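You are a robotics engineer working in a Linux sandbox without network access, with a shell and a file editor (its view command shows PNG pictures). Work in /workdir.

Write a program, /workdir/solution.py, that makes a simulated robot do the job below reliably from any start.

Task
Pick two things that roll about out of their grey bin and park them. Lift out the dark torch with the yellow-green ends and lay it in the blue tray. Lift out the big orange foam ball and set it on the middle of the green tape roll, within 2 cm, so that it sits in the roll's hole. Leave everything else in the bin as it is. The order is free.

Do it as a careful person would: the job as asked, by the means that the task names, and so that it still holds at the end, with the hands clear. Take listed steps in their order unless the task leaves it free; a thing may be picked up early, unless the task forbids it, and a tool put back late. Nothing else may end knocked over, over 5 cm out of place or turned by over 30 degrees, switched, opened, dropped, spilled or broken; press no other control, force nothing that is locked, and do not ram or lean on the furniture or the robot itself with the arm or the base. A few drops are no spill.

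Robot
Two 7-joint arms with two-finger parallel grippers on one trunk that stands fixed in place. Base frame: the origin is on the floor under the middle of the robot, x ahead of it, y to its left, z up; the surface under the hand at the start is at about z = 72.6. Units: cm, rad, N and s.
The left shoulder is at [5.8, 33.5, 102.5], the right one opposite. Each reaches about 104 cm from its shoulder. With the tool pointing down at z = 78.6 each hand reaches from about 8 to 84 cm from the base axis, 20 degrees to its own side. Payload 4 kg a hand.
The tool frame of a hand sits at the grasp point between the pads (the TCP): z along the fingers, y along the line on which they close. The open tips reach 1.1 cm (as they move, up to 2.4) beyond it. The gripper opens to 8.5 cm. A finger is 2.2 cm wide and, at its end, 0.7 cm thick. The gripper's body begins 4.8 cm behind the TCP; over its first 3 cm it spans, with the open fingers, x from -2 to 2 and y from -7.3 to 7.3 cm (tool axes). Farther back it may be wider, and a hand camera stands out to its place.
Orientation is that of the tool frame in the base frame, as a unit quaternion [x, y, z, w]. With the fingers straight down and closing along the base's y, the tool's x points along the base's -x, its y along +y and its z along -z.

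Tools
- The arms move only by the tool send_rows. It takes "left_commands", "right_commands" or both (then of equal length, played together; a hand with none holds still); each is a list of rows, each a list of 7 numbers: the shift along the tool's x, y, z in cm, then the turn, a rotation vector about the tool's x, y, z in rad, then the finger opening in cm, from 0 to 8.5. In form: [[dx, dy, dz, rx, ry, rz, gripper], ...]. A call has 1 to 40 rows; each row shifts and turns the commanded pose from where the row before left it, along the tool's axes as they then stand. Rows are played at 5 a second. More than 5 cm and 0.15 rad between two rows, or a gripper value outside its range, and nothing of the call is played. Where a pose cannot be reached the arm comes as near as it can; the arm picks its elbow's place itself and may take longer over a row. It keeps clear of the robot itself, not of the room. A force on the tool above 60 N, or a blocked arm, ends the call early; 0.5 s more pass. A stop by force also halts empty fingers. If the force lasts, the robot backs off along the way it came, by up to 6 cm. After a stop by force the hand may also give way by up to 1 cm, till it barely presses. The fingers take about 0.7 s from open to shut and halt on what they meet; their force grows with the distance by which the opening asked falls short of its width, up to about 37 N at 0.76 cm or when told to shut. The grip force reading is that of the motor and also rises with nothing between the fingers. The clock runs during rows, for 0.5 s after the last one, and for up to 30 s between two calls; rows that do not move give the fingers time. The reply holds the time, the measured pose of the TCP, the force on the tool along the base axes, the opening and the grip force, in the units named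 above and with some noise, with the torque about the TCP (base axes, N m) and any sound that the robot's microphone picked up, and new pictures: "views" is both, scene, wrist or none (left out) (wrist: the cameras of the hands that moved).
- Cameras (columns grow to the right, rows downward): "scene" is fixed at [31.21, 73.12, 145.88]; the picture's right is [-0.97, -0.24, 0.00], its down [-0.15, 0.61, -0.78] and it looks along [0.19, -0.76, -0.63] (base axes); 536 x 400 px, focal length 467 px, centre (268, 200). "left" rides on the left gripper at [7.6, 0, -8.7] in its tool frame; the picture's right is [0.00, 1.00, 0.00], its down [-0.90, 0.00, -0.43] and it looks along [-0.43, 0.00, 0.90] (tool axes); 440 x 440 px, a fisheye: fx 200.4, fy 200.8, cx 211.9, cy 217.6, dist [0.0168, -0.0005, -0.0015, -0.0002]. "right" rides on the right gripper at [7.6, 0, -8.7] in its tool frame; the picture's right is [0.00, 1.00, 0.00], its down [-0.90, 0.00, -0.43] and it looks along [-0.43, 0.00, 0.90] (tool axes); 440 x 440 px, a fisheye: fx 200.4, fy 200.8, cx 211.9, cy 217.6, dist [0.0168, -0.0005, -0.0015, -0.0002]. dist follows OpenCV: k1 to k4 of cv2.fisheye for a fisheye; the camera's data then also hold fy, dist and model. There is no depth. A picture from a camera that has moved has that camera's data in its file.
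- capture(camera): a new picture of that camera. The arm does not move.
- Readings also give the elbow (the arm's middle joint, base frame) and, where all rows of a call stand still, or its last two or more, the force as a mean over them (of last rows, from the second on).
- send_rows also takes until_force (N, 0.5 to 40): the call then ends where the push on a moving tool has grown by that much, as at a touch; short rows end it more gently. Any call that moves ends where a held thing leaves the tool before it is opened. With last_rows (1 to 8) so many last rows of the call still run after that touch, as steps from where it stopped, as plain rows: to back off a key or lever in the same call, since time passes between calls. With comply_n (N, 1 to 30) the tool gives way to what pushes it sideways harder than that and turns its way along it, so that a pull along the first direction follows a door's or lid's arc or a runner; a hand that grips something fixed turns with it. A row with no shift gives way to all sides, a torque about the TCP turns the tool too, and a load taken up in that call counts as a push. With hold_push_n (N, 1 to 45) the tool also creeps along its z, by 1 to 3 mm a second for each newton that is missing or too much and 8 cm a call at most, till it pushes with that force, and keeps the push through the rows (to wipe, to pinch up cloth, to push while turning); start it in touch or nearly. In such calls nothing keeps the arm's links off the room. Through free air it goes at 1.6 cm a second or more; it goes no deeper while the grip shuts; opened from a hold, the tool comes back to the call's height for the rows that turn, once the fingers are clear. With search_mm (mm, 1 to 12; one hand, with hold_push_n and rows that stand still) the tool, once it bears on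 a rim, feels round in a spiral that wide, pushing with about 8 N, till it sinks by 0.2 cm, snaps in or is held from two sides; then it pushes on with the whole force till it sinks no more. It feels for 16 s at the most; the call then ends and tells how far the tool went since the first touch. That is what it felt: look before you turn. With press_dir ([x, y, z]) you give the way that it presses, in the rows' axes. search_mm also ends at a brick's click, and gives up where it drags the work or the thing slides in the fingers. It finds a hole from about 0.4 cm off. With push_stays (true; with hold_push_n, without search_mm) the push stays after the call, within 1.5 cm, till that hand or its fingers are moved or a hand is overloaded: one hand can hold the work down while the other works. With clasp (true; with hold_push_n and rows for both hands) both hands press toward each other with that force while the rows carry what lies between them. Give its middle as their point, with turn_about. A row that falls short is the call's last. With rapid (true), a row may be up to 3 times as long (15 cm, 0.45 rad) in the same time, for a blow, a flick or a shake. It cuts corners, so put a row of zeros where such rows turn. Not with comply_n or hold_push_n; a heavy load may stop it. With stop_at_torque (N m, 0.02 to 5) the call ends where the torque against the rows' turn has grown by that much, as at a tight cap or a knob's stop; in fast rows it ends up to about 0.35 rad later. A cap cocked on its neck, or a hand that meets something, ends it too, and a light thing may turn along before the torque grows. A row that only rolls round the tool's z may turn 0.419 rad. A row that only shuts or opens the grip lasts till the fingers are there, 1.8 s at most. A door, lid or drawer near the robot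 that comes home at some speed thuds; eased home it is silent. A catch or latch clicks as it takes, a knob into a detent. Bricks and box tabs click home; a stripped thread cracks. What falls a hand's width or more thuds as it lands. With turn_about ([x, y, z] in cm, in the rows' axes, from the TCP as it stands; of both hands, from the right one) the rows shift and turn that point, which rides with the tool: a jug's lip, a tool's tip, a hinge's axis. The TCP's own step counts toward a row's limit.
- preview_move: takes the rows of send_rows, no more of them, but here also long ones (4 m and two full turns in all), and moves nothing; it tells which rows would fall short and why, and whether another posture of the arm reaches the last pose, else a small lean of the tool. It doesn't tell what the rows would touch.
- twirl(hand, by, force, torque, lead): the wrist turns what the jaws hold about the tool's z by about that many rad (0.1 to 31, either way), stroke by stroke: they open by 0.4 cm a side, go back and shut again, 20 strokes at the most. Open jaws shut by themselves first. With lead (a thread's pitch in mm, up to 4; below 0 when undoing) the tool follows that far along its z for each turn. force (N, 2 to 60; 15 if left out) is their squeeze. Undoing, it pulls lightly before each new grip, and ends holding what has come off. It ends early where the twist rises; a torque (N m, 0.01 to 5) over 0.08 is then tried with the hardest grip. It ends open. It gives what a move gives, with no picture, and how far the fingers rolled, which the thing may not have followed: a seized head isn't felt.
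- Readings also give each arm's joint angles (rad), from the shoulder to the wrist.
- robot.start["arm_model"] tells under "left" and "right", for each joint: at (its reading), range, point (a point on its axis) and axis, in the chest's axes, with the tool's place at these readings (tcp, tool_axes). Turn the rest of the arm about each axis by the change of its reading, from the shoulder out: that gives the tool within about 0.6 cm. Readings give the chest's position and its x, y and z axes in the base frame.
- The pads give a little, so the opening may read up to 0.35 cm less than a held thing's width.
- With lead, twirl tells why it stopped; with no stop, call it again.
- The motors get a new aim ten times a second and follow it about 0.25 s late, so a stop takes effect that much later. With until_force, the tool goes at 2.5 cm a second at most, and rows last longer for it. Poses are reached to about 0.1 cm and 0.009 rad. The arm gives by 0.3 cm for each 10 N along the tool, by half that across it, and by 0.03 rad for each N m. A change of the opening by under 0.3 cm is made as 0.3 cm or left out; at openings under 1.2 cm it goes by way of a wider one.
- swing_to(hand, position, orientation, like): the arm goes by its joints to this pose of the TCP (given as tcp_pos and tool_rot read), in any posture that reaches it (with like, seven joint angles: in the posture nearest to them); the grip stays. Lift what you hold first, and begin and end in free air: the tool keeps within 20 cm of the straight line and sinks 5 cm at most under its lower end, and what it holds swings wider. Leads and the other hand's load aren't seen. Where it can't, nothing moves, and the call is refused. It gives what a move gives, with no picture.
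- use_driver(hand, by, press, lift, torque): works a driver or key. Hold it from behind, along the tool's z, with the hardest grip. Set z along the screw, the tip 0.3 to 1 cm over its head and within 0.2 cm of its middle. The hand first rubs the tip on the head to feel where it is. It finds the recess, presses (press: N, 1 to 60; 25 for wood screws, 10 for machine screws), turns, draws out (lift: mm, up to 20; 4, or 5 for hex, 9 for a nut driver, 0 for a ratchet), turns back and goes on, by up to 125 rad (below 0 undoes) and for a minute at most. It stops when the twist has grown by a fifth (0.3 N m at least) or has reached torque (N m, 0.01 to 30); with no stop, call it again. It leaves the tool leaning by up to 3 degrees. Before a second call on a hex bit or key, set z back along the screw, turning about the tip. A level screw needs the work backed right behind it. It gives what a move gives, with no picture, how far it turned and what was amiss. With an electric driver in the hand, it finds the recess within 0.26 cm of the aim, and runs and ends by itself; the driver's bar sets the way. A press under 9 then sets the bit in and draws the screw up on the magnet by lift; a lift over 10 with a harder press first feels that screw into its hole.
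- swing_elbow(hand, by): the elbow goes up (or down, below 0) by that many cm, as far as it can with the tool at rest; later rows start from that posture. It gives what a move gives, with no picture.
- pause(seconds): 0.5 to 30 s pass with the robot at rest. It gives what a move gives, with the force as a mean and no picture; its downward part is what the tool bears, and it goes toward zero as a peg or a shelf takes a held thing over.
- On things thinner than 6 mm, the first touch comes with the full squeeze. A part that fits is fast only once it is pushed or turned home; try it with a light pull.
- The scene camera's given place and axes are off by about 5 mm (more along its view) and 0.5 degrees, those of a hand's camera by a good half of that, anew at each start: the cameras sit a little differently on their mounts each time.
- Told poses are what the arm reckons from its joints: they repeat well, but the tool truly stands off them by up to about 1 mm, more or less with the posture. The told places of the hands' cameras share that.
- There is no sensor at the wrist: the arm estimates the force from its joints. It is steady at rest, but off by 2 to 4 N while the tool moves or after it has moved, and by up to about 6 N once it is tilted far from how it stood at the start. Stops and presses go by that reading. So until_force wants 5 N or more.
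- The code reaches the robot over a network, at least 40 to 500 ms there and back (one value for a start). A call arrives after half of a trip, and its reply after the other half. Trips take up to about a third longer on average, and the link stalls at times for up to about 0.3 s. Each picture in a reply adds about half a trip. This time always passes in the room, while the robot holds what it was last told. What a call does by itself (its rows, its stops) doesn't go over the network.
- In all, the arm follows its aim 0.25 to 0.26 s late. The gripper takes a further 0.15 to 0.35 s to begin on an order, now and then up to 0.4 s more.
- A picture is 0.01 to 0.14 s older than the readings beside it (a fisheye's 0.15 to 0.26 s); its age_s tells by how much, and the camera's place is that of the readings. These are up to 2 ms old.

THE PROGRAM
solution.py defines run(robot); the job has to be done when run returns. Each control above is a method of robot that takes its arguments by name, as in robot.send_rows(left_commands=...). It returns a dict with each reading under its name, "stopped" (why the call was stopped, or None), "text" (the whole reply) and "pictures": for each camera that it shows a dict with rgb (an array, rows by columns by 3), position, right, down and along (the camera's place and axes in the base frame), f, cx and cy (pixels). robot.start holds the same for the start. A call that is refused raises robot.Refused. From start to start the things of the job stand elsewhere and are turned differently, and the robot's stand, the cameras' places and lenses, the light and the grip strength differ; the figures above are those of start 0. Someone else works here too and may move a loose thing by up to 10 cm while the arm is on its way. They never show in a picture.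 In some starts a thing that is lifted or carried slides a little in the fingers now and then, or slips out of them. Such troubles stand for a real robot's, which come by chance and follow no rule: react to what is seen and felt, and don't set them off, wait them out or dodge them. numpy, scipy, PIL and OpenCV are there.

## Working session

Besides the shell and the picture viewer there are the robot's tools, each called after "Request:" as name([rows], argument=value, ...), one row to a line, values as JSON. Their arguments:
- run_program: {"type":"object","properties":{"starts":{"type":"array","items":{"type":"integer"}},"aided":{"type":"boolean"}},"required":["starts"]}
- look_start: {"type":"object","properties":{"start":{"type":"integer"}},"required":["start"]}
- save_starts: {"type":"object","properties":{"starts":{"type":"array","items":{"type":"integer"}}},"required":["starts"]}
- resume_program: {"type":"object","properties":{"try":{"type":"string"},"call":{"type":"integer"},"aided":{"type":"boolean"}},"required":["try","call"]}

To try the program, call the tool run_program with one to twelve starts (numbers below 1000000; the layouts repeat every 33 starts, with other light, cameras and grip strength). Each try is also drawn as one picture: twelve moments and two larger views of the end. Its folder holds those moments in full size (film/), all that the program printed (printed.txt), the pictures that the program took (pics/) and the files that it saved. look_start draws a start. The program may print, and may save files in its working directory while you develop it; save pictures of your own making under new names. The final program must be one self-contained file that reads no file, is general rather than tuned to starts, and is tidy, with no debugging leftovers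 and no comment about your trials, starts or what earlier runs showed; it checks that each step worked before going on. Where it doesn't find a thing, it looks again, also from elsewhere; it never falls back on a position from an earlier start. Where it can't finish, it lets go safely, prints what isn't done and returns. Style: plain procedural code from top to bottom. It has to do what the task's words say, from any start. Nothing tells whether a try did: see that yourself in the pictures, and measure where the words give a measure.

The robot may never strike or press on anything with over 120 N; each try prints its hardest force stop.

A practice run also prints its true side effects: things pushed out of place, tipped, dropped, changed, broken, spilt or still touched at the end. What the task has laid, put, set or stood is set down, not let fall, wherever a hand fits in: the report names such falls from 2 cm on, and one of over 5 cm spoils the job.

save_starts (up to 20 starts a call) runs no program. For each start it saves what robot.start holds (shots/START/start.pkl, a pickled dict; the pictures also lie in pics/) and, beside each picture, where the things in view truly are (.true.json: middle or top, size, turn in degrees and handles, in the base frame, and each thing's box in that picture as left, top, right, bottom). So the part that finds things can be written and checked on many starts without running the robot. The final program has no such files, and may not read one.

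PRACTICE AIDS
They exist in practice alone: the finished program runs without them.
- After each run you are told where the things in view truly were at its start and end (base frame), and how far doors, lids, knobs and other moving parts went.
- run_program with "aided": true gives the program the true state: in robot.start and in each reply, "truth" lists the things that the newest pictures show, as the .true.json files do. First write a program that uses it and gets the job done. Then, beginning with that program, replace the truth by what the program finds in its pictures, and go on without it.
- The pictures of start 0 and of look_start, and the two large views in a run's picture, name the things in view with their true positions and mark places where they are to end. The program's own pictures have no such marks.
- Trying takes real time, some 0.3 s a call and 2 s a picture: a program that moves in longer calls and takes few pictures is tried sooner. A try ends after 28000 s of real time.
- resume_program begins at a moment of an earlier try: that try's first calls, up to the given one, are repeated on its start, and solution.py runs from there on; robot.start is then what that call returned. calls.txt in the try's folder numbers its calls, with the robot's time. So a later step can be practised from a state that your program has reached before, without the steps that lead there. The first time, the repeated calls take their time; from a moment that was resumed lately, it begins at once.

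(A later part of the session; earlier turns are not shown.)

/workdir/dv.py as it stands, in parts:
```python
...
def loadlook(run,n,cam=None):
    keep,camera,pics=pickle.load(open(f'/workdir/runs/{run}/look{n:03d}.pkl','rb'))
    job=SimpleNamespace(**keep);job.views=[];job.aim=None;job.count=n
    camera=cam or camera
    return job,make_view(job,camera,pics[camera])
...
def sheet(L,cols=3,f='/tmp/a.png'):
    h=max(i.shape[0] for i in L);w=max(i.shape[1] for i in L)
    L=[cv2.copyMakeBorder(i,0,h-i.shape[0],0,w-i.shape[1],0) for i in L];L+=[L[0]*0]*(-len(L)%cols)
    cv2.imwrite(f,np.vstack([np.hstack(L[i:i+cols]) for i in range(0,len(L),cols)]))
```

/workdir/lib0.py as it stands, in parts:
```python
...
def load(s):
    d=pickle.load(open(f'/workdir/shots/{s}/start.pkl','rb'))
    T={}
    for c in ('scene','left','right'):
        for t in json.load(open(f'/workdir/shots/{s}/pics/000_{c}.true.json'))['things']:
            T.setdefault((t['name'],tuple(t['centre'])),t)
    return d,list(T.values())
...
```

```bash
cd /workdir && cat runs/005_start0/log.txt | cut -c1-230
```

```text
   bin [75.88  1.29 84.5   0.    0.  ] (0.61, 0.79, 1.0)
   #0 left tray [34.13 12.68 76.   -0.26  0.  ] (1.0, 1.0, 1.0) truth [34.3, 12.3, 74.0] -105.0
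   #0 left torch [70.55 18.31 75.3  -0.08  0.04] (1.0, 1.0, 1.0) truth [70.7, 18.0, 75.3] -4.0
   #0 right roll [42.36 -9.68 73.9   0.    0.  ] (1.0, 1.0, 1.0) truth [42.6, -9.7, 72.9] -45.0
   #0 right ball [ 83.21 -18.08  76.3    0.     0.  ] (1.0, 1.0, 1.0) truth [83.9, -18.1, 76.3] -6.0
t8 r [ 38.07 -55.   102.02   0.    -0.    -0.3 ] F [2.2, -0.5, 0.2] w 8.51 0.1
t15 l [ 62.52  18.31 103.02  -0.     0.    -0.13] F [-1.8, -2.7, 1.6] w 8.51 0.0
   #1 left torch [70.87 18.2  75.3  -0.06  0.04] (1.0, 1.0, 1.0) truth [70.7, 18.0, 75.3] -4.0
   bin [75.92  1.3  84.48  0.    0.  ] (0.57, 0.79, 1.0)
t18 l [ 62.52  18.32 103.02  -0.     0.    -0.13] F [-1.8, -2.7, 1.6] w 6.05 0.1
   plan torch [70.12 18.17 76.47  0.07 -0.04 -0.06] cost 1.06 gap 1.6 reach 65.2 clutter [0.]
t20 l [69.43 17.1  92.96  0.07 -0.05 -0.06] F [0.0, -0.9, 2.6] w 6.05 0.0
   #2 left torch [70.88 18.2  75.3  -0.07  0.04] (1.0, 1.0, 1.0) truth [70.7, 18.0, 75.3] -4.0
   plan torch [70.13 18.16 76.47  0.07 -0.04 -0.07] cost 1.06 gap 1.6 reach 65.2 clutter [0.]
t27 l [69.87 17.87 81.99  0.06 -0.05 -0.06] F [0.2, -0.5, 3.2] w 6.05 0.0
   #3 left torch [70.86 18.2  75.3  -0.07  0.04] (1.0, 1.0, 1.0) truth [70.7, 18.0, 75.3] -4.0
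t31 l [70.03 18.23 76.38  0.07 -0.04 -0.07] F [-0.8, -2.1, 0.9] w 6.05 0.1
   #4 left torch [70.86 18.25 75.29 -0.07  0.04] (1.0, 1.0, 1.0) truth [70.7, 18.0, 75.3] -4.0
t34 l [70.04 18.23 76.48  0.07 -0.04 -0.07] F [-1.8, -2.7, 3.3] w 3.63 36.9
   in hand [-0.04  0.26 -0.05 -0.01 -0.01] 0.86 1.0 pose [70.82 18.52 75.24 -0.08  0.03] truth [70.7, 18.2, 75.3] -5.0
t37 l [70.23 18.04 80.93  0.07 -0.04 -0.06] F [0.5, -1.4, -0.2] w 3.63 37.1
   in hand [ 0.03  0.31 -0.02 -0.01  0.  ] 0.86 1.0 pose [71.03 18.39 79.65 -0.08  0.04] truth [70.9, 18.1, 79.8] -4.0
t40 l [69.28 17.13 93.    0.07 -0.05 -0.06] F [1.4, -3.3, -0.1] w 3.63 36.6
   in hand [-0.01  0.26  0.02 -0.   -0.01] 0.86 1.0 pose [70.06 17.43 91.72 -0.07  0.04] truth [69.9, 17.1, 91.8] -4.0
   plan tray [33.45 13.   75.9  -0.02 -0.04 -0.44] cost 0.03 gap 5.5 reach 33.0 clutter [0.]
t44 l [32.77 13.36 92.96 -0.02 -0.04 -0.44] F [0.1, -3.0, 1.1] w 3.63 37.1
   in hand [ 0.07  0.16 -0.03 -0.   -0.01] 0.89 1.0 pose [33.53 13.2  91.63 -0.44  0.04] truth [33.4, 13.0, 91.8] -26.0
   #8 left tray [34.2  12.34 75.99 -0.25  0.  ] (0.54, 0.9, 1.0) truth [34.3, 12.3, 74.0] -105.0
   plan tray [33.5  12.65 75.93 -0.02 -0.04 -0.42] cost 0.06 gap 5.5 reach 33.0 clutter [0.]
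t51 l [33.16 12.86 82.34 -0.02 -0.05 -0.43] F [1.4, -1.6, -0.1] w 3.63 36.3
   in hand [0.02 0.18 0.03 0.   0.  ] 0.89 1.0 pose [33.87 12.72 81.04 -0.43  0.04] truth [33.8, 12.6, 81.2] -25.0
   #9 left tray [34.13 12.42 75.98 -0.25  0.  ] (0.66, 0.92, 1.0) truth [34.3, 12.3, 74.0] -105.0
t58 l [33.48 12.75 75.96 -0.02 -0.05 -0.42] F [0.2, -2.3, -0.6] w 3.63 36.7 stopped in row 25 (left hand): the force on the tool changed by as much as was asked; the commanded pose now lies on the row's line, as far along as the t
   move left to [33.48 12.71 75.08 -0.02 -0.04 -0.42] miss [-0.    0.04  0.88  0.   -0.    0.  ]
   touch at 0.07657869783012927
   in hand [ 0.13  0.2  -0.04 -0.01 -0.01] 0.89 1.0 pose [34.25 12.67 74.63 -0.43  0.03] truth [34.1, 12.5, 74.8] -25.0
   #10 left tray [34.17 12.73 75.96 -0.25  0.  ] (0.52, 0.69, 1.0) truth [34.3, 12.3, 74.0] -105.0
t61 l [33.51 12.71 75.98 -0.02 -0.04 -0.42] F [0.3, -2.3, 1.0] w 6.05 0.1
t63 l [33.31 12.78 81.01 -0.02 -0.04 -0.42] F [-0.9, -0.8, 1.6] w 6.05 0.1
t65 l [32.74 13.06 92.92 -0.02 -0.04 -0.42] F [-0.5, -1.0, -0.5] w 6.05 0.0
t66 l [30.06 12.43 94.08  0.   -0.   -0.36] F [-0.3, -3.2, 2.3] w 6.05 0.0
   #11 left torch [34.23 12.35 74.6  -0.43  0.04] (1.0, 0.95, 1.0) truth [34.0, 12.3, 74.7] -25.0
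   #11 left tray [34.2  12.41 75.96 -0.25  0.  ] (0.96, 1.0, 1.0) truth [34.3, 12.3, 74.0] -105.0
t71 l [ 37.82  55.06 101.84  -0.01   0.     0.31] F [0.4, -1.9, 1.2] w 6.05 0.0
   move left to [ 38.   55.  102.    0.   -0.    0.3] miss [-0.18  0.06 -0.16 -0.01  0.    0.  ]
t76 r [ 73.99 -18.18 103.07   0.06  -0.29   0.11] F [1.4, -0.4, -0.8] w 8.51 0.1
   #12 right ball [ 84.04 -18.04  76.3    0.     0.  ] (1.0, 1.0, 1.0) truth [83.9, -18.1, 76.3] -6.0
   bin [75.85  1.22 84.47 -0.    0.  ] (0.65, 0.85, 1.0)
t79 r [ 73.98 -18.16 103.05   0.06  -0.29   0.11] F [1.3, -0.4, -0.8] w 8.51 0.1
   plan ball [ 83.77 -17.94  76.94  -0.16  -0.4    1.19] cost 2.00 gap 1.6 reach 68.7 clutter [0.19]
t83 r [ 76.95 -15.12  92.93  -0.16  -0.4    1.2 ] F [-0.5, -1.3, 0.4] w 8.51 0.1
   #13 right ball [ 83.92 -17.88  76.3    0.     0.  ] (1.0, 1.0, 1.0) truth [83.9, -18.1, 76.3] -6.0
   plan ball [ 83.64 -17.77  76.94  -0.16  -0.4    1.19] cost 1.58 gap 1.8 reach 68.7 clutter [0.07]
t91 r [ 81.48 -16.98  82.01  -0.17  -0.4    1.19] F [0.5, -1.3, -1.6] w 8.51 0.1
   #14 right ball [ 83.98 -17.87  76.29   0.     0.  ] (1.0, 1.0, 1.0) truth [83.9, -18.1, 76.3] -6.0
t95 r [ 83.79 -17.69  76.95  -0.15  -0.4    1.19] F [0.6, 0.7, -0.3] w 8.51 0.1
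   #15 right ball [ 84.   -17.92  76.27   0.     0.  ] (1.0, 1.0, 1.0) truth [83.9, -18.1, 76.3] -6.0
t98 r [ 83.76 -17.7   76.9   -0.15  -0.4    1.19] F [0.6, 0.6, -0.3] w 5.72 3.6
   in hand [ 0.13 -0.14 -0.31  0.    0.  ] 0.7 1.0 pose [ 84.12 -18.06  75.95   0.78  -0.72] truth [84.0, -18.2, 76.1] -6.0
t100 r [ 83.72 -17.73  81.45  -0.15  -0.4    1.19] F [0.8, 0.3, -2.1] w 5.72 3.7
   in hand [ 0.01 -0.08 -0.11  0.    0.  ] 0.7 1.0 pose [ 84.07 -18.16  80.38   0.78  -0.72] truth [83.9, -18.2, 80.6] -6.0
t103 r [ 76.76 -14.95  92.94  -0.17  -0.4    1.19] F [0.3, -1.3, -0.9] w 5.72 3.4
   in hand [ 0.02 -0.07 -0.06  0.    0.  ] 0.7 1.0 pose [ 77.14 -15.46  91.82   0.76  -0.72] truth [77.0, -15.5, 92.1] -7.0
   plan roll [42.26 -9.58 78.04 -0.   -0.32  0.32] cost 0.17 gap 3.4 reach 35.7 clutter [0.]
t108 r [37.26 -9.69 93.1   0.   -0.32  0.32] F [0.3, -0.3, -2.0] w 5.72 3.3
   in hand [-0.01 -0.    0.03  0.    0.  ] 0.7 1.0 pose [37.34 -9.79 91.85  0.25 -0.51] truth [37.3, -9.8, 92.1] -50.0
   #19 right roll [42.8  -9.63 73.89  0.    0.  ] (1.0, 1.0, 1.0) truth [42.6, -9.7, 72.9] -45.0
   plan roll [42.72 -9.53 78.01 -0.   -0.32  0.32] cost 0.19 gap 3.2 reach 36.1 clutter [0.]
t116 r [41.34 -9.54 82.25 -0.01 -0.32  0.32] F [0.2, -1.7, -0.4] w 5.72 3.5
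   in hand [0.06 0.04 0.06 0.   0.  ] 0.7 1.0 pose [41.48 -9.61 81.05  0.25 -0.51] truth [41.3, -9.6, 81.3] -50.0
   #20 right roll [42.79 -9.63 73.89  0.    0.  ] (0.32, 1.0, 1.0) truth [42.6, -9.7, 72.9] -45.0
t121 r [42.71 -9.59 77.8   0.   -0.32  0.31] F [-0.3, -1.4, -2.0] w 5.72 3.6
   touch at -0.15181978223704107
   in hand [-0.03  0.03 -0.    0.    0.  ] 0.7 1.0 pose [42.83 -9.63 76.6   0.24 -0.5 ] truth [42.7, -9.7, 76.8] -51.0
   #21 right roll None  truth [42.6, -9.7, 72.9] -45.0
t124 r [42.72 -9.56 77.83  0.   -0.32  0.31] F [-0.3, -1.3, -1.4] w 8.51 0.1
t126 r [41.15 -9.57 82.56  0.   -0.32  0.31] F [1.1, -0.6, -1.2] w 8.51 0.0
t128 r [37.52 -9.56 93.03  0.01 -0.32  0.31] F [0.3, -0.9, -0.8] w 8.51 0.1
t131 r [ 38.93 -26.71  94.01   0.    -0.     0.1 ] F [0.5, -0.1, 0.2] w 8.51 0.1
   #22 right ball [42.8  -9.83 76.76  0.    0.  ] (1.0, 1.0, 1.0) truth [42.6, -9.7, 76.7] -50.0
   #22 right roll [42.63 -9.56 73.89  0.    0.  ] (0.23, 0.69, 1.0) truth [42.6, -9.7, 72.9] -45.0
t134 r [ 37.86 -54.99 102.08  -0.01   0.    -0.3 ] F [0.9, -0.8, 0.2] w 8.51 0.0
t138 l [30.13 12.36 93.84  0.   -0.   -0.35] F [-0.3, -1.1, 1.5] w 6.05 0.1
   move left to [30.   12.41 94.   -0.   -0.   -0.35] miss [ 0.13 -0.05 -0.16  0.   -0.    0.  ]
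   #23 left torch [34.21 12.39 74.6  -0.43  0.04] (1.0, 0.95, 1.0) truth [34.0, 12.3, 74.7] -25.0
   #23 left tray [34.21 12.46 75.95 -0.25  0.  ] (0.96, 1.0, 1.0) truth [34.3, 12.3, 74.0] -105.0
t143 l [ 38.04  55.08 101.93  -0.     0.     0.3 ] F [0.2, -2.5, 1.0] w 6.05 0.1
```

View /workdir/runs/005_start0/film.png

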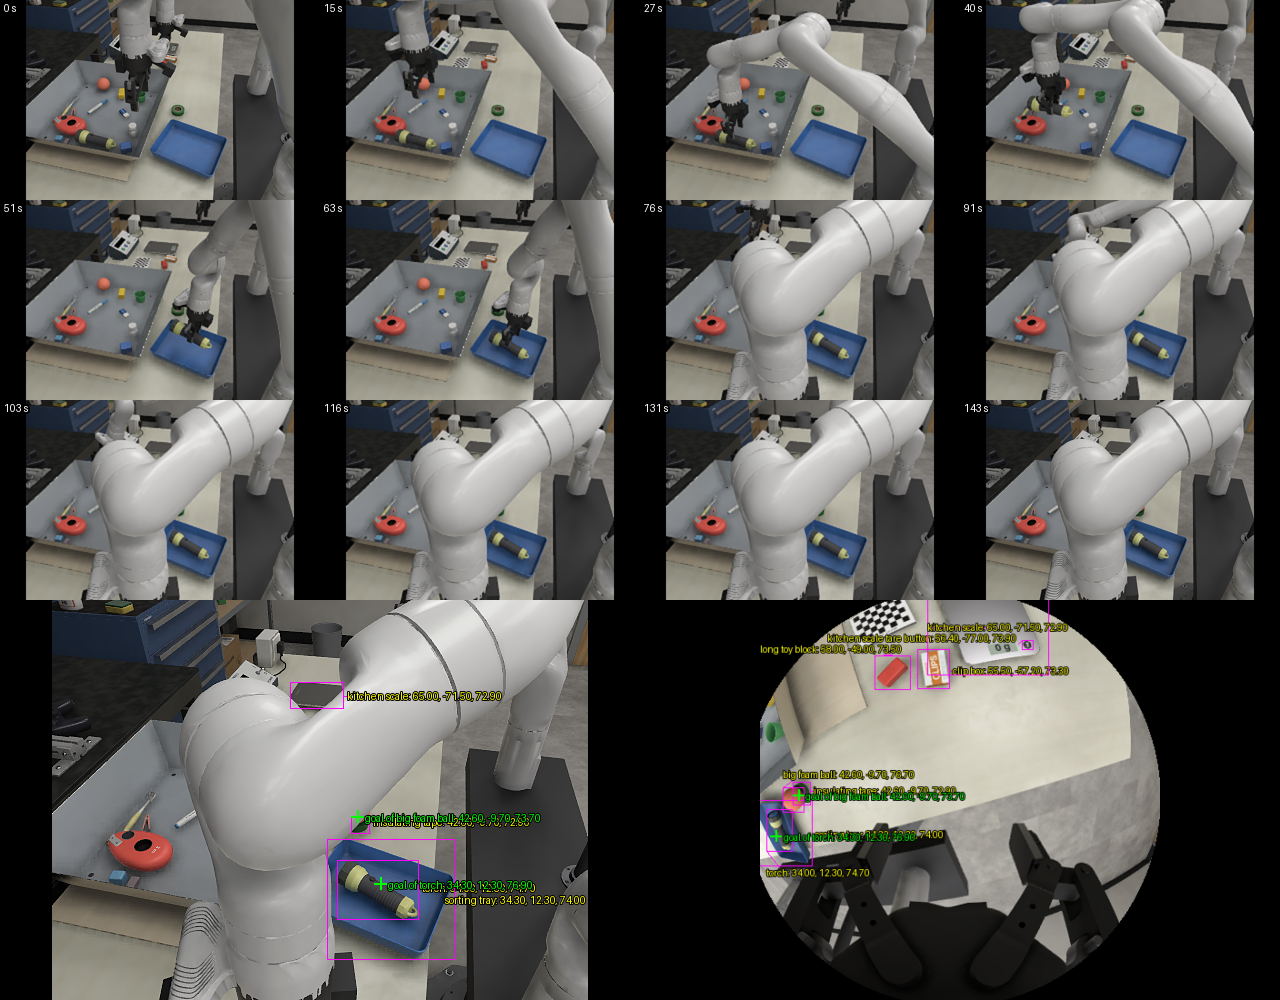

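```bash
cd /workdir && grep -n "right ball\|plan ball\|in hand\|^t.* r \|attempt" runs/005_start1/log.txt | cut -c1-220 | sed -n 8,75p; python3 - <<'EOF'
from lib0 import *
for s in range(23):
    d,T=load(s);p=d['pictures']['scene'];print(s,np.round(p['position'],0),np.round(p['along'],2),round(p['f']),d['chest position'],d['left_tcp_pos'],d['right_tcp_pos'])
EOF
```

```text
36:   in hand [-0.15  0.01 -0.08  0.02 -0.02] 0.92 0.88 pose [35.6  25.28 74.65 -1.38  0.02] truth [35.7, 25.6, 74.9] -80.0
46:t69 r [ 74.   -15.5  102.93   0.08  -0.33   0.12] F [1.2, -1.8, 0.2] w 8.51 0.0
47:   #12 right ball [ 92.22 -15.23  76.3    0.     0.  ] (1.0, 1.0, 1.0) truth [91.8, -15.4, 76.3] 54.0
49:t71 r [ 73.97 -15.49 103.     0.09  -0.34   0.12] F [1.2, -2.0, 0.5] w 8.51 0.1
50:   plan ball [ 91.76 -15.23  76.83  -0.    -0.72   0.45] cost 1.49 gap 1.9 reach 67.7 clutter [0.]
51:t74 r [ 77.59 -15.21  93.01   0.    -0.72   0.46] F [2.4, -3.0, 0.1] w 8.51 0.0
52:   #13 right ball [ 92.08 -15.18  76.3    0.     0.  ] (1.0, 1.0, 1.0) truth [91.8, -15.4, 76.3] 54.0
53:   plan ball [ 91.62 -15.18  76.83  -0.    -0.72   0.45] cost 1.47 gap 2.0 reach 67.6 clutter [0.]
54:t82 r [ 88.11 -15.17  81.01   0.    -0.73   0.46] F [1.2, -2.2, 1.2] w 8.51 0.1
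55:   #14 right ball [ 91.87 -15.35  76.3    0.     0.  ] (1.0, 1.0, 1.0) truth [91.8, -15.4, 76.3] 54.0
56:t85 r [ 91.43 -15.34  76.84  -0.    -0.72   0.45] F [0.3, -3.4, -0.1] w 8.51 0.0
57:   #15 right ball [ 91.9  -15.31  76.27   0.     0.  ] (1.0, 1.0, 1.0) truth [91.8, -15.4, 76.3] 54.0
58:t88 r [ 91.39 -15.35  76.79  -0.    -0.72   0.45] F [2.4, -2.5, 0.3] w 5.36 20.4
59:   in hand [ 0.2   0.03 -0.51  0.    0.  ] 0.72 0.97 pose [ 92.1  -15.3   75.77   0.32  -0.1 ] truth [92.0, -15.3, 76.0] 54.0
60:t89 r [ 91.41 -15.36  77.17  -0.    -0.72   0.45] F [1.7, -3.2, 0.3] w 5.6 10.3 stopped in row 2 (right hand): the held thing left the tool; the commanded pose is now the measured one
62:   in hand [-0.02  0.04 -0.32  0.    0.  ] 0.75 1.0 pose [ 92.14 -15.36  75.87   0.32  -0.1 ] truth [92.0, -15.4, 76.1] 54.0
63:t91 r [ 82.21 -15.4   87.4   -0.    -0.72   0.45] F [2.0, -2.4, 0.0] w 5.53 0.1 stopped in row 7 (right hand): the held thing left the tool; the commanded pose is now the measured one
65:attempt failed
66:t93 r [ 77.26 -15.36  93.05  -0.    -0.72   0.45] F [1.6, -2.0, 0.3] w 5.53 0.1
67:t95 r [ 73.97 -15.6  102.98   0.09  -0.34   0.13] F [2.0, -1.1, 0.1] w 5.53 0.1
68:   #18 right ball [83.71 -7.48 76.3   0.    0.  ] (1.0, 1.0, 1.0) truth [83.5, -7.7, 76.3] -12.0
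70:t97 r [ 73.99 -15.61 102.93   0.09  -0.34   0.13] F [1.8, -1.5, 0.3] w 8.51 0.0
71:   plan ball [83.66 -7.49 76.39  0.08 -0.48  0.32] cost 0.36 gap 7.8 reach 67.5 clutter [0.]
72:t100 r [74.98 -8.88 92.97  0.07 -0.48  0.32] F [1.1, -2.2, 0.3] w 8.51 0.0
73:   #19 right ball [83.64 -7.5  76.3   0.    0.  ] (1.0, 1.0, 1.0) truth [83.5, -7.7, 76.3] -12.0
74:   plan ball [83.59 -7.51 76.39  0.08 -0.48  0.32] cost 0.36 gap 7.8 reach 67.4 clutter [0.]
75:t107 r [81.17 -7.99 81.23  0.08 -0.48  0.31] F [0.7, -2.0, 0.5] w 8.51 0.1
76:   #20 right ball [83.62 -7.58 76.3   0.    0.  ] (1.0, 1.0, 1.0) truth [83.5, -7.7, 76.3] -12.0
77:t110 r [83.56 -7.5  76.4   0.08 -0.48  0.31] F [1.2, -0.9, 0.8] w 8.51 0.1
78:   #21 right ball [83.63 -7.58 76.28  0.    0.  ] (1.0, 1.0, 1.0) truth [83.5, -7.7, 76.3] -12.0
79:t113 r [83.55 -7.49 76.42  0.08 -0.48  0.31] F [0.9, -1.6, 0.4] w 5.4 22.0
80:   in hand [ 0.05  0.07 -0.58  0.    0.  ] 0.7 0.82 pose [83.65 -7.41 75.69  0.3  -0.02] truth [83.6, -7.4, 76.0] -16.0
81:t115 r [83.59 -7.62 80.77  0.08 -0.48  0.32] F [1.6, -1.1, -0.1] w 5.53 0.0 stopped in row 7 (right hand): the held thing left the tool; the commanded pose is now the measured one
82:attempt failed
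83:t118 r [77.26 -8.72 93.05  0.08 -0.48  0.32] F [1.8, -1.7, 0.7] w 5.53 0.1
84:t120 r [ 73.98  -7.63 103.02   0.14  -0.38   0.18] F [1.0, -1.8, -0.6] w 5.53 0.0
85:   #23 right ball [83.98 -7.51 76.3   0.    0.  ] (1.0, 1.0, 1.0) truth [83.7, -7.7, 76.3] -4.0
87:t122 r [ 74.    -7.66 102.93   0.14  -0.38   0.18] F [0.9, -1.8, -0.4] w 8.51 0.0
88:   plan ball [83.94 -7.52 76.39  0.08 -0.48  0.32] cost 0.36 gap 7.7 reach 67.7 clutter [0.]
89:t125 r [75.26 -8.97 93.    0.08 -0.48  0.31] F [2.7, -2.2, 0.9] w 8.51 0.0
90:   #24 right ball [83.86 -7.55 76.3   0.    0.  ] (1.0, 1.0, 1.0) truth [83.7, -7.7, 76.3] -4.0
91:   plan ball [83.82 -7.55 76.39  0.08 -0.48  0.32] cost 0.36 gap 7.7 reach 67.6 clutter [0.]
92:t132 r [81.32 -8.01 81.23  0.08 -0.48  0.31] F [0.3, -1.4, 1.1] w 8.51 0.1
93:   #25 right ball [83.8  -7.61 76.3   0.    0.  ] (1.0, 1.0, 1.0) truth [83.7, -7.7, 76.3] -4.0
94:t135 r [83.83 -7.56 76.45  0.08 -0.48  0.31] F [0.6, -1.9, 1.2] w 8.51 0.1
95:   #26 right ball [83.78 -7.65 76.27  0.    0.  ] (1.0, 1.0, 1.0) truth [83.7, -7.7, 76.3] -4.0
96:t139 r [83.81 -7.6  76.46  0.08 -0.48  0.31] F [2.9, -2.0, 1.5] w 5.69 6.2 stopped in row 4 (right hand): the held thing left the tool; the commanded pose is now the measured one
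97:   in hand [ 0.08  0.11 -0.69  0.    0.  ] 0.7 0.93 pose [83.86 -7.52 75.58  0.3  -0.02] truth [83.8, -7.6, 75.8] -8.0
98:t140 r [83.8  -7.62 77.64  0.08 -0.48  0.31] F [-0.4, -1.8, -0.8] w 5.72 14.7 stopped in row 3 (right hand): the held thing left the tool; the commanded pose is now the measured one
100:   in hand [ 0.03  0.07 -0.65  0.    0.  ] 0.72 0.97 pose [83.92 -7.6  76.12  0.29 -0.02] truth [83.8, -7.6, 76.4] -2.0
101:t141 r [82.36 -7.83 80.08  0.08 -0.48  0.31] F [2.0, -1.6, -0.1] w 5.53 0.1 stopped in row 3 (right hand): the held thing left the tool; the commanded pose is now the measured one
103:attempt failed
104:t143 r [75.58 -8.94 92.92  0.08 -0.48  0.31] F [1.3, -1.0, 0.1] w 5.53 0.1
105:t145 r [ 74.03  -7.84 103.06   0.14  -0.38   0.18] F [0.9, -1.6, 0.4] w 5.53 0.0
106:   #29 right ball [83.7  -7.52 76.3   0.    0.  ] (1.0, 1.0, 1.0) truth [83.5, -7.8, 76.3] 1.0
108:t147 r [ 74.01  -7.84 103.07   0.13  -0.38   0.18] F [1.3, -1.7, 0.4] w 8.48 0.0
109:   plan ball [83.66 -7.53 76.39  0.08 -0.48  0.32] cost 0.36 gap 7.7 reach 67.4 clutter [0.]
110:t149 r [75.01 -8.92 92.96  0.08 -0.48  0.31] F [2.5, -2.1, 2.5] w 8.51 0.1
111:   #30 right ball [83.68 -7.62 76.3   0.    0.  ] (1.0, 1.0, 1.0) truth [83.5, -7.8, 76.3] 1.0
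112:   plan ball [83.63 -7.63 76.39  0.08 -0.48  0.32] cost 0.36 gap 7.6 reach 67.4 clutter [0.]
113:t157 r [81.11 -8.04 81.27  0.08 -0.48  0.31] F [0.5, -1.5, 0.3] w 8.51 0.0
114:   #31 right ball [83.6  -7.64 76.3   0.    0.  ] (1.0, 1.0, 1.0) truth [83.5, -7.8, 76.3] 1.0
115:t160 r [83.58 -7.6  76.34  0.08 -0.48  0.32] F [2.2, -1.4, 1.7] w 8.48 0.1
116:   #32 right ball [83.64 -7.68 76.27  0.    0.  ] (1.0, 1.0, 1.0) truth [83.5, -7.8, 76.3] 1.0
117:t163 r [83.59 -7.61 76.34  0.08 -0.48  0.32] F [1.7, -1.5, 0.9] w 5.36 22.6
118:   in hand [ 0.06  0.09 -0.71  0.    0.  ] 0.7 0.89 pose [83.68 -7.52 75.55  0.3  -0.02] truth [83.6, -7.6, 75.9] -1.0
119:t165 r [83.59 -7.69 80.72  0.09 -0.49  0.31] F [1.0, -1.3, 0.7] w 5.53 0.0 stopped in row 7 (right hand): the held thing left the tool; the commanded pose is now the measured one
121:attempt failed
0 [ 31.  73. 146.] [ 0.19 -0.76 -0.63] 467 [0.01, 0.01, 102.46] [48.28, 25.0, 106.47] [50.92, -19.02, 97.61]
1 [ 90. -59. 153.] [-0.4   0.56 -0.73] 389 [0.0, 0.01, 102.49] [49.21, 23.16, 106.01] [49.91, -21.6, 105.99]
2 [113. 121. 167.] [-0.44 -0.74 -0.51] 550 [-0.01, 0.0, 102.46] [39.02, 66.91, 99.67] [48.83, -23.82, 101.38]
3 [ 83. -69. 138.] [-0.37  0.72 -0.59] 426 [-0.0, 0.01, 102.49] [49.12, 23.22, 104.29] [52.44, -25.13, 98.49]
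4 [110.  46. 152.] [-0.61 -0.46 -0.64] 468 [-0.01, -0.0, 102.49] [51.96, 15.92, 102.89] [48.77, -23.97, 102.59]
5 [100. -47. 149.] [-0.54  0.46 -0.71] 376 [0.01, -0.01, 102.48] [50.15, 20.68, 100.95] [50.86, -19.23, 100.27]
6 [ 77. -42. 163.] [-0.37  0.41 -0.84] 402 [-0.01, -0.0, 102.48] [50.87, 19.15, 103.23] [48.39, -24.76, 99.59]
7 [134. -47. 172.] [-0.62  0.35 -0.7 ] 534 [-0.0, 0.01, 102.5] [50.84, 19.2, 101.14] [51.66, -16.71, 99.68]
8 [100. -89. 156.] [-0.45  0.68 -0.58] 550 [0.0, 0.02, 102.5] [51.25, 18.05, 101.42] [49.82, -21.77, 102.03]
9 [ 91.  98. 178.] [-0.28 -0.69 -0.67] 550 [0.0, 0.01, 102.48] [49.25, 22.87, 105.63] [52.4, -14.25, 102.15]
10 [110.   0. 167.] [-0.55  0.06 -0.83] 405 [-0.02, -0.0, 102.48] [50.09, 35.99, 103.37] [45.68, -5.16, 98.29]
11 [ 78. -41. 161.] [-0.37  0.39 -0.84] 402 [-0.0, -0.01, 102.48] [49.75, 21.96, 99.2] [50.82, -19.16, 98.01]
12 [ 75.  71. 159.] [-0.3  -0.65 -0.7 ] 450 [0.01, -0.0, 102.47] [48.37, 24.87, 106.09] [45.03, -9.24, 104.2]
13 [ 93.  60. 156.] [-0.4  -0.59 -0.7 ] 508 [0.01, 0.01, 102.47] [45.52, 29.77, 104.91] [43.95, -13.61, 105.4]
14 [ 95. -27. 164.] [-0.46  0.26 -0.85] 348 [0.0, -0.0, 102.48] [51.64, 17.05, 100.99] [51.54, -17.32, 98.63]
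15 [130.  53. 174.] [-0.64 -0.41 -0.66] 550 [-0.01, 0.0, 102.48] [49.01, 23.51, 104.86] [48.58, -24.33, 101.8]
16 [ 46.  78. 158.] [ 0.01 -0.68 -0.73] 457 [0.01, -0.01, 102.49] [52.96, 33.69, 101.68] [51.21, -18.33, 99.89]
17 [107.  -1. 169.] [-0.54  0.   -0.84] 443 [0.01, -0.02, 102.48] [48.25, 25.07, 104.36] [43.85, -13.87, 106.15]
18 [118.  57. 154.] [-0.63 -0.46 -0.62] 464 [-0.01, 0.01, 102.48] [49.06, 23.42, 100.43] [51.51, -17.3, 101.15]
19 [ 30.  75. 153.] [ 0.2  -0.69 -0.7 ] 447 [-0.01, -0.01, 102.48] [47.83, 25.77, 103.62] [44.22, -12.56, 106.42]
20 [117. -22. 148.] [-0.67  0.2  -0.71] 376 [-0.02, -0.01, 102.47] [43.13, 15.94, 106.03] [52.62, -26.13, 100.56]
21 [124.  10. 140.] [-0.81 -0.01 -0.59] 504 [0.01, 0.0, 102.49] [49.55, 38.39, 101.66] [37.43, -3.83, 104.18]
22 [132. -11. 195.] [-0.55  0.06 -0.84] 550 [0.01, -0.0, 102.48] [43.91, 13.6, 106.18] [51.01, -18.69, 104.51]
```

```bash
cd /workdir && sed -n 121,220p runs/005_start1/log.txt | grep -v "plan \|bin " | cut -c1-200; cat > /tmp/v.py <<'EOF'
from dv import *
L=[]
for run,n in (('005_start0',15),('005_start0',16),('005_start0',18),('005_start1',21),('005_start1',22),('005_start1',28)):
    j,v=loadlook(run,n)
    im=cv2.resize(v['rgb'][120:420,60:370,::-1],None,fx=2,fy=2,interpolation=cv2.INTER_CUBIC);L.append(im)
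sheet(L)
EOF
PYTHONPATH=. python3 /tmp/v.py
```

```text
attempt failed
t166 r [77.06 -8.9  93.    0.09 -0.49  0.31] F [1.7, -1.6, 0.3] w 5.53 0.0
t168 r [ 74.    -7.67 103.05   0.14  -0.38   0.18] F [1.0, -1.0, 0.1] w 5.53 0.1
   #34 right ball [83.6  -8.35 76.3   0.    0.  ] (1.0, 1.0, 1.0) truth [83.4, -8.6, 76.3] 29.0
t170 r [ 73.97  -7.63 103.01   0.14  -0.38   0.18] F [1.0, -1.4, -0.1] w 8.51 0.1
t172 r [74.91 -8.38 92.94  0.01 -0.48  0.06] F [0.9, -2.2, 1.6] w 8.51 0.2
   #35 right ball [83.62 -8.52 76.3   0.    0.  ] (1.0, 1.0, 1.0) truth [83.4, -8.6, 76.3] 29.0
t180 r [81.06 -8.48 81.28 -0.01 -0.48  0.06] F [1.9, -2.1, 1.0] w 8.51 0.1
   #36 right ball [83.52 -8.54 76.3   0.    0.  ] (1.0, 1.0, 1.0) truth [83.4, -8.6, 76.3] 29.0
t183 r [83.51 -8.58 76.4   0.01 -0.48  0.06] F [2.1, -1.6, 1.6] w 8.51 0.1
   #37 right ball [83.54 -8.6  76.27  0.    0.  ] (1.0, 1.0, 1.0) truth [83.4, -8.6, 76.3] 29.0
t186 r [83.5  -8.59 76.51  0.   -0.48  0.06] F [1.8, -1.7, 2.3] w 5.69 3.1 stopped in row 4 (right hand): the held thing left the tool; the commanded pose is now the measured one
   in hand [ 0.07  0.04 -0.64  0.    0.  ] 0.7 0.96 pose [83.61 -8.55 75.63  0.05 -0.  ] truth [83.5, -8.6, 75.9] 29.0
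t188 r [83.47 -8.62 79.13  0.01 -0.48  0.06] F [1.4, -1.5, 0.3] w 5.89 10.8 stopped in row 5 (right hand): the held thing left the tool; the commanded pose is now the measured one
   move right to [83.47 -8.54 80.89 -0.   -0.48  0.06] miss [-0.   -0.08 -1.76  0.01  0.    0.  ]
   in hand [ 0.06  0.04 -1.95  0.    0.  ] 0.85 0.97 pose [83.64 -8.59 76.3   0.05 -0.  ] truth [83.6, -8.6, 76.5] 31.0
t189 r [80.26 -8.59 84.1   0.   -0.48  0.06] F [0.6, -1.7, 0.5] w 5.47 0.1 stopped in row 4 (right hand): the held thing left the tool; the commanded pose is now the measured one
   move right to [74.82 -8.54 93.   -0.   -0.48  0.06] miss [ 5.44 -0.05 -8.9   0.   -0.    0.  ]
attempt failed
t191 r [75.59 -8.58 93.01  0.01 -0.48  0.06] F [1.8, -1.1, 0.1] w 5.47 0.1
t193 r [ 72.48  -8.72 103.01   0.12  -0.33   0.18] F [1.3, -0.2, 1.6] w 5.47 0.1
   #40 right ball [82.47 -8.21 76.3   0.    0.  ] (1.0, 1.0, 1.0) truth [82.2, -8.5, 76.3] 29.0
t195 r [ 72.45  -8.68 103.06   0.12  -0.33   0.18] F [2.0, -0.6, 1.4] w 8.48 0.1
t197 r [ 75.31 -11.09  92.97   0.16  -0.4    0.31] F [0.6, -1.4, 0.2] w 8.48 0.1
   #41 right ball [82.44 -8.27 76.3   0.    0.  ] (1.0, 0.95, 1.0) truth [82.2, -8.5, 76.3] 29.0
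t204 r [80.27 -9.13 81.29  0.16 -0.4   0.31] F [1.0, -0.9, 2.3] w 8.48 0.0
   #42 right ball [82.33 -8.36 76.29  0.    0.  ] (1.0, 1.0, 1.0) truth [82.2, -8.5, 76.3] 29.0
t208 r [82.24 -8.4  76.33  0.15 -0.4   0.31] F [1.6, -1.7, 1.0] w 8.48 0.0
   #43 right ball [82.34 -8.37 76.27  0.    0.  ] (1.0, 1.0, 1.0) truth [82.2, -8.5, 76.3] 29.0
t210 r [82.26 -8.41 76.35  0.15 -0.4   0.31] F [1.8, -1.5, 1.0] w 5.69 4.2
   in hand [ 0.01  0.09 -0.43  0.    0.  ] 0.7 0.86 pose [82.36 -8.29 75.84  0.31  0.01] truth [82.3, -8.4, 76.1] 28.0
t212 r [82.39 -8.44 80.96  0.16 -0.4   0.31] F [1.4, -1.1, -0.8] w 5.69 3.8
   in hand [-0.1   0.06 -0.11  0.    0.  ] 0.7 0.86 pose [82.41 -8.33 80.34  0.32  0.01] truth [82.4, -8.4, 80.7] 29.0
t214 r [ 75.14 -11.17  92.98   0.16  -0.4    0.31] F [0.4, -1.5, -2.0] w 5.69 3.7
   in hand [-0.04  0.1   0.08  0.    0.  ] 0.7 0.86 pose [ 75.15 -11.04  92.44   0.32   0.01] truth [75.2, -11.1, 92.7] 29.0
t219 r [ 40.77 -31.83  92.89   0.08  -0.16   0.07] F [1.3, 0.5, 1.4] w 5.69 4.0
   in hand [0.03 0.03 0.13 0.   0.  ] 0.65 0.92 pose [ 40.7  -31.77  92.48   0.09  -0.26] truth [40.7, -31.8, 92.6] 23.0
   #47 right roll [ 43.63 -30.38  73.89   0.     0.  ] (1.0, 1.0, 1.0) truth [43.4, -30.5, 72.9] 76.0
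t226 r [ 42.97 -30.77  81.56   0.08  -0.16   0.07] F [1.6, -0.6, 0.7] w 5.69 3.5
   in hand [ 0.02  0.05 -0.08  0.    0.  ] 0.65 0.92 pose [ 42.93 -30.7   81.07   0.09  -0.25] truth [42.9, -30.7, 81.3] 22.0
   #48 right roll [ 43.46 -30.42  73.89   0.     0.  ] (0.38, 1.0, 1.0) truth [43.4, -30.5, 72.9] 76.0
t230 r [ 43.56 -30.47  77.2    0.08  -0.16   0.07] F [-0.9, -1.1, 0.1] w 5.69 3.5
   touch at -0.053255820696065825
   in hand [ 0.05  0.03 -0.01  0.    0.  ] 0.7 0.89 pose [ 43.57 -30.4   76.69   0.09  -0.25] truth [43.5, -30.4, 76.9] 22.0
   #49 right roll None  truth [43.4, -30.5, 72.9] 76.0
t233 r [ 43.53 -30.47  77.16   0.08  -0.16   0.07] F [-0.9, -1.1, 0.7] w 8.48 0.1
t235 r [ 42.78 -30.87  82.11   0.08  -0.16   0.07] F [1.4, 0.2, 0.4] w 8.48 0.0
t237 r [ 40.92 -31.75  93.     0.08  -0.16   0.06] F [1.2, -1.3, -0.4] w 8.48 0.0
t239 r [ 39.54 -47.46  93.98   0.     0.    -0.2 ] F [0.1, 0.2, 0.9] w 8.48 0.1
   #50 right ball [ 43.58 -30.54  76.76   0.     0.  ] (1.0, 1.0, 1.0) truth [43.4, -30.4, 76.7] 21.0
   #50 right roll None  truth [43.4, -30.4, 72.9] 76.0
t242 r [ 39.46 -13.36  93.89  -0.01   0.     0.26] F [1.6, -0.5, 0.9] w 8.48 0.0
   #51 right ball [ 43.64 -29.99  76.76   0.     0.  ] (1.0, 1.0, 1.0) truth [43.4, -30.4, 76.7] 21.0
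   #51 right roll None  truth [43.4, -30.4, 72.9] 76.0
t245 r [ 35.52 -30.53  93.89   0.01  -0.     0.05] F [-0.4, -0.1, 0.9] w 8.48 0.0
   #52 right ball [ 43.61 -30.25  76.75   0.     0.  ] (1.0, 1.0, 1.0) truth [43.4, -30.4, 76.7] 21.0
   #52 right roll None  truth [43.4, -30.4, 72.9] 76.0
attempt failed
t247 r [ 35.62 -30.18 102.94  -0.     0.     0.04] F [1.4, 0.0, -0.5] w 8.48 0.0
   #53 right ball [ 43.65 -30.21  76.76   0.     0.  ] (1.0, 1.0, 1.0) truth [43.4, -30.4, 76.7] 21.0
t250 r [ 39.57 -47.45  94.02   0.     0.01  -0.2 ] F [0.5, 0.0, 0.4] w 8.48 0.0
   #54 right ball [ 43.58 -30.55  76.76   0.     0.  ] (1.0, 1.0, 1.0) truth [43.4, -30.4, 76.7] 21.0
   #54 right roll [ 43.52 -30.2   73.89   0.     0.  ] (0.23, 0.69, 1.0) truth [43.4, -30.4, 72.9] 76.0
t252 r [ 37.94 -54.93 102.09  -0.    -0.01  -0.3 ] F [0.9, -0.1, 0.1] w 8.48 0.1
t254 l [30.04 25.13 94.01  0.    0.   -0.16] F [-1.2, 0.9, -0.5] w 6.05 0.0
   #55 left torch [35.75 25.11 74.6  -1.4   0.04] (1.0, 0.86, 1.0) truth [35.5, 25.5, 74.7] -80.0
   #55 left tray [36.1  25.17 75.92 -1.58  0.  ] (1.0, 1.0, 1.0) truth [35.7, 25.4, 74.0] 179.0
t258 l [ 37.96  55.14 102.03  -0.    -0.     0.3 ] F [-0.7, 0.6, -0.9] w 6.05 0.0Traceback (most recent call last):
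  File "/tmp/v.py", line 1, in <module>
    from dv import *
  File "/workdir/dv.py", line 2, in <module>
    import solution as S
  File "/workdir/solution.py", line 9, in <module>
    import cv2
ModuleNotFoundError: No module named 'cv2'
```

View /tmp/a.png

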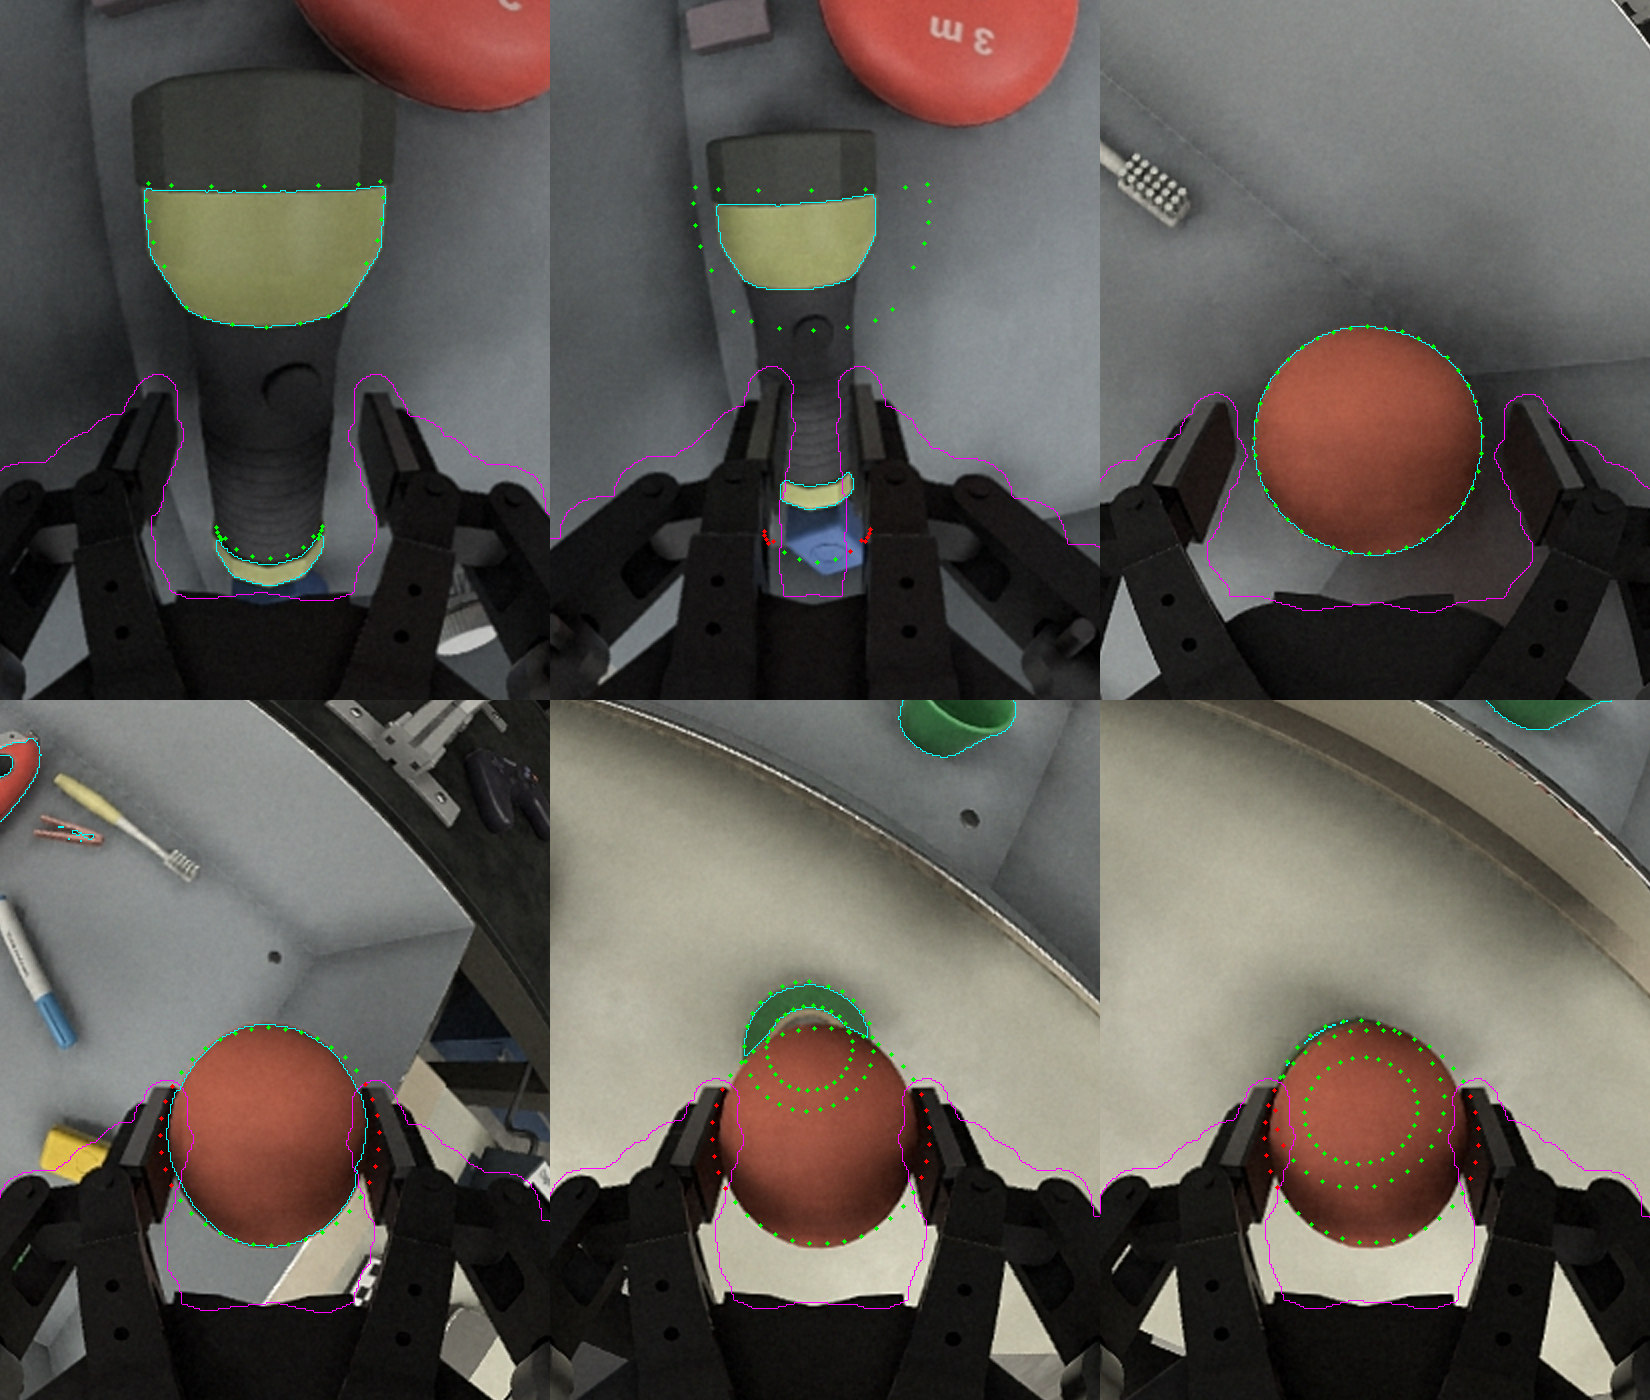

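```bash
cd /workdir && python3 - < /tmp/v.py; cat runs/005_start1/calls.txt | sed -n 55,75p | cut -c1-200
```

```text
55 89.1 s capture
56 91.2 s send_rows
57 92.8 s send_rows
58 92.9 s preview_move
59 95.2 s send_rows
60 95.3 s capture
61 97.2 s send_rows
62 97.7 s preview_move
63 97.8 s preview_move
64 99.8 s send_rows
65 99.9 s capture
66 100.5 s preview_move
67 106.9 s send_rows
68 107.0 s capture
69 110.5 s send_rows
70 110.7 s capture
71 113.0 s send_rows
72 113.2 s capture
73 115.1 s send_rows
74 117.8 s send_rows
75 117.9 s preview_move
```

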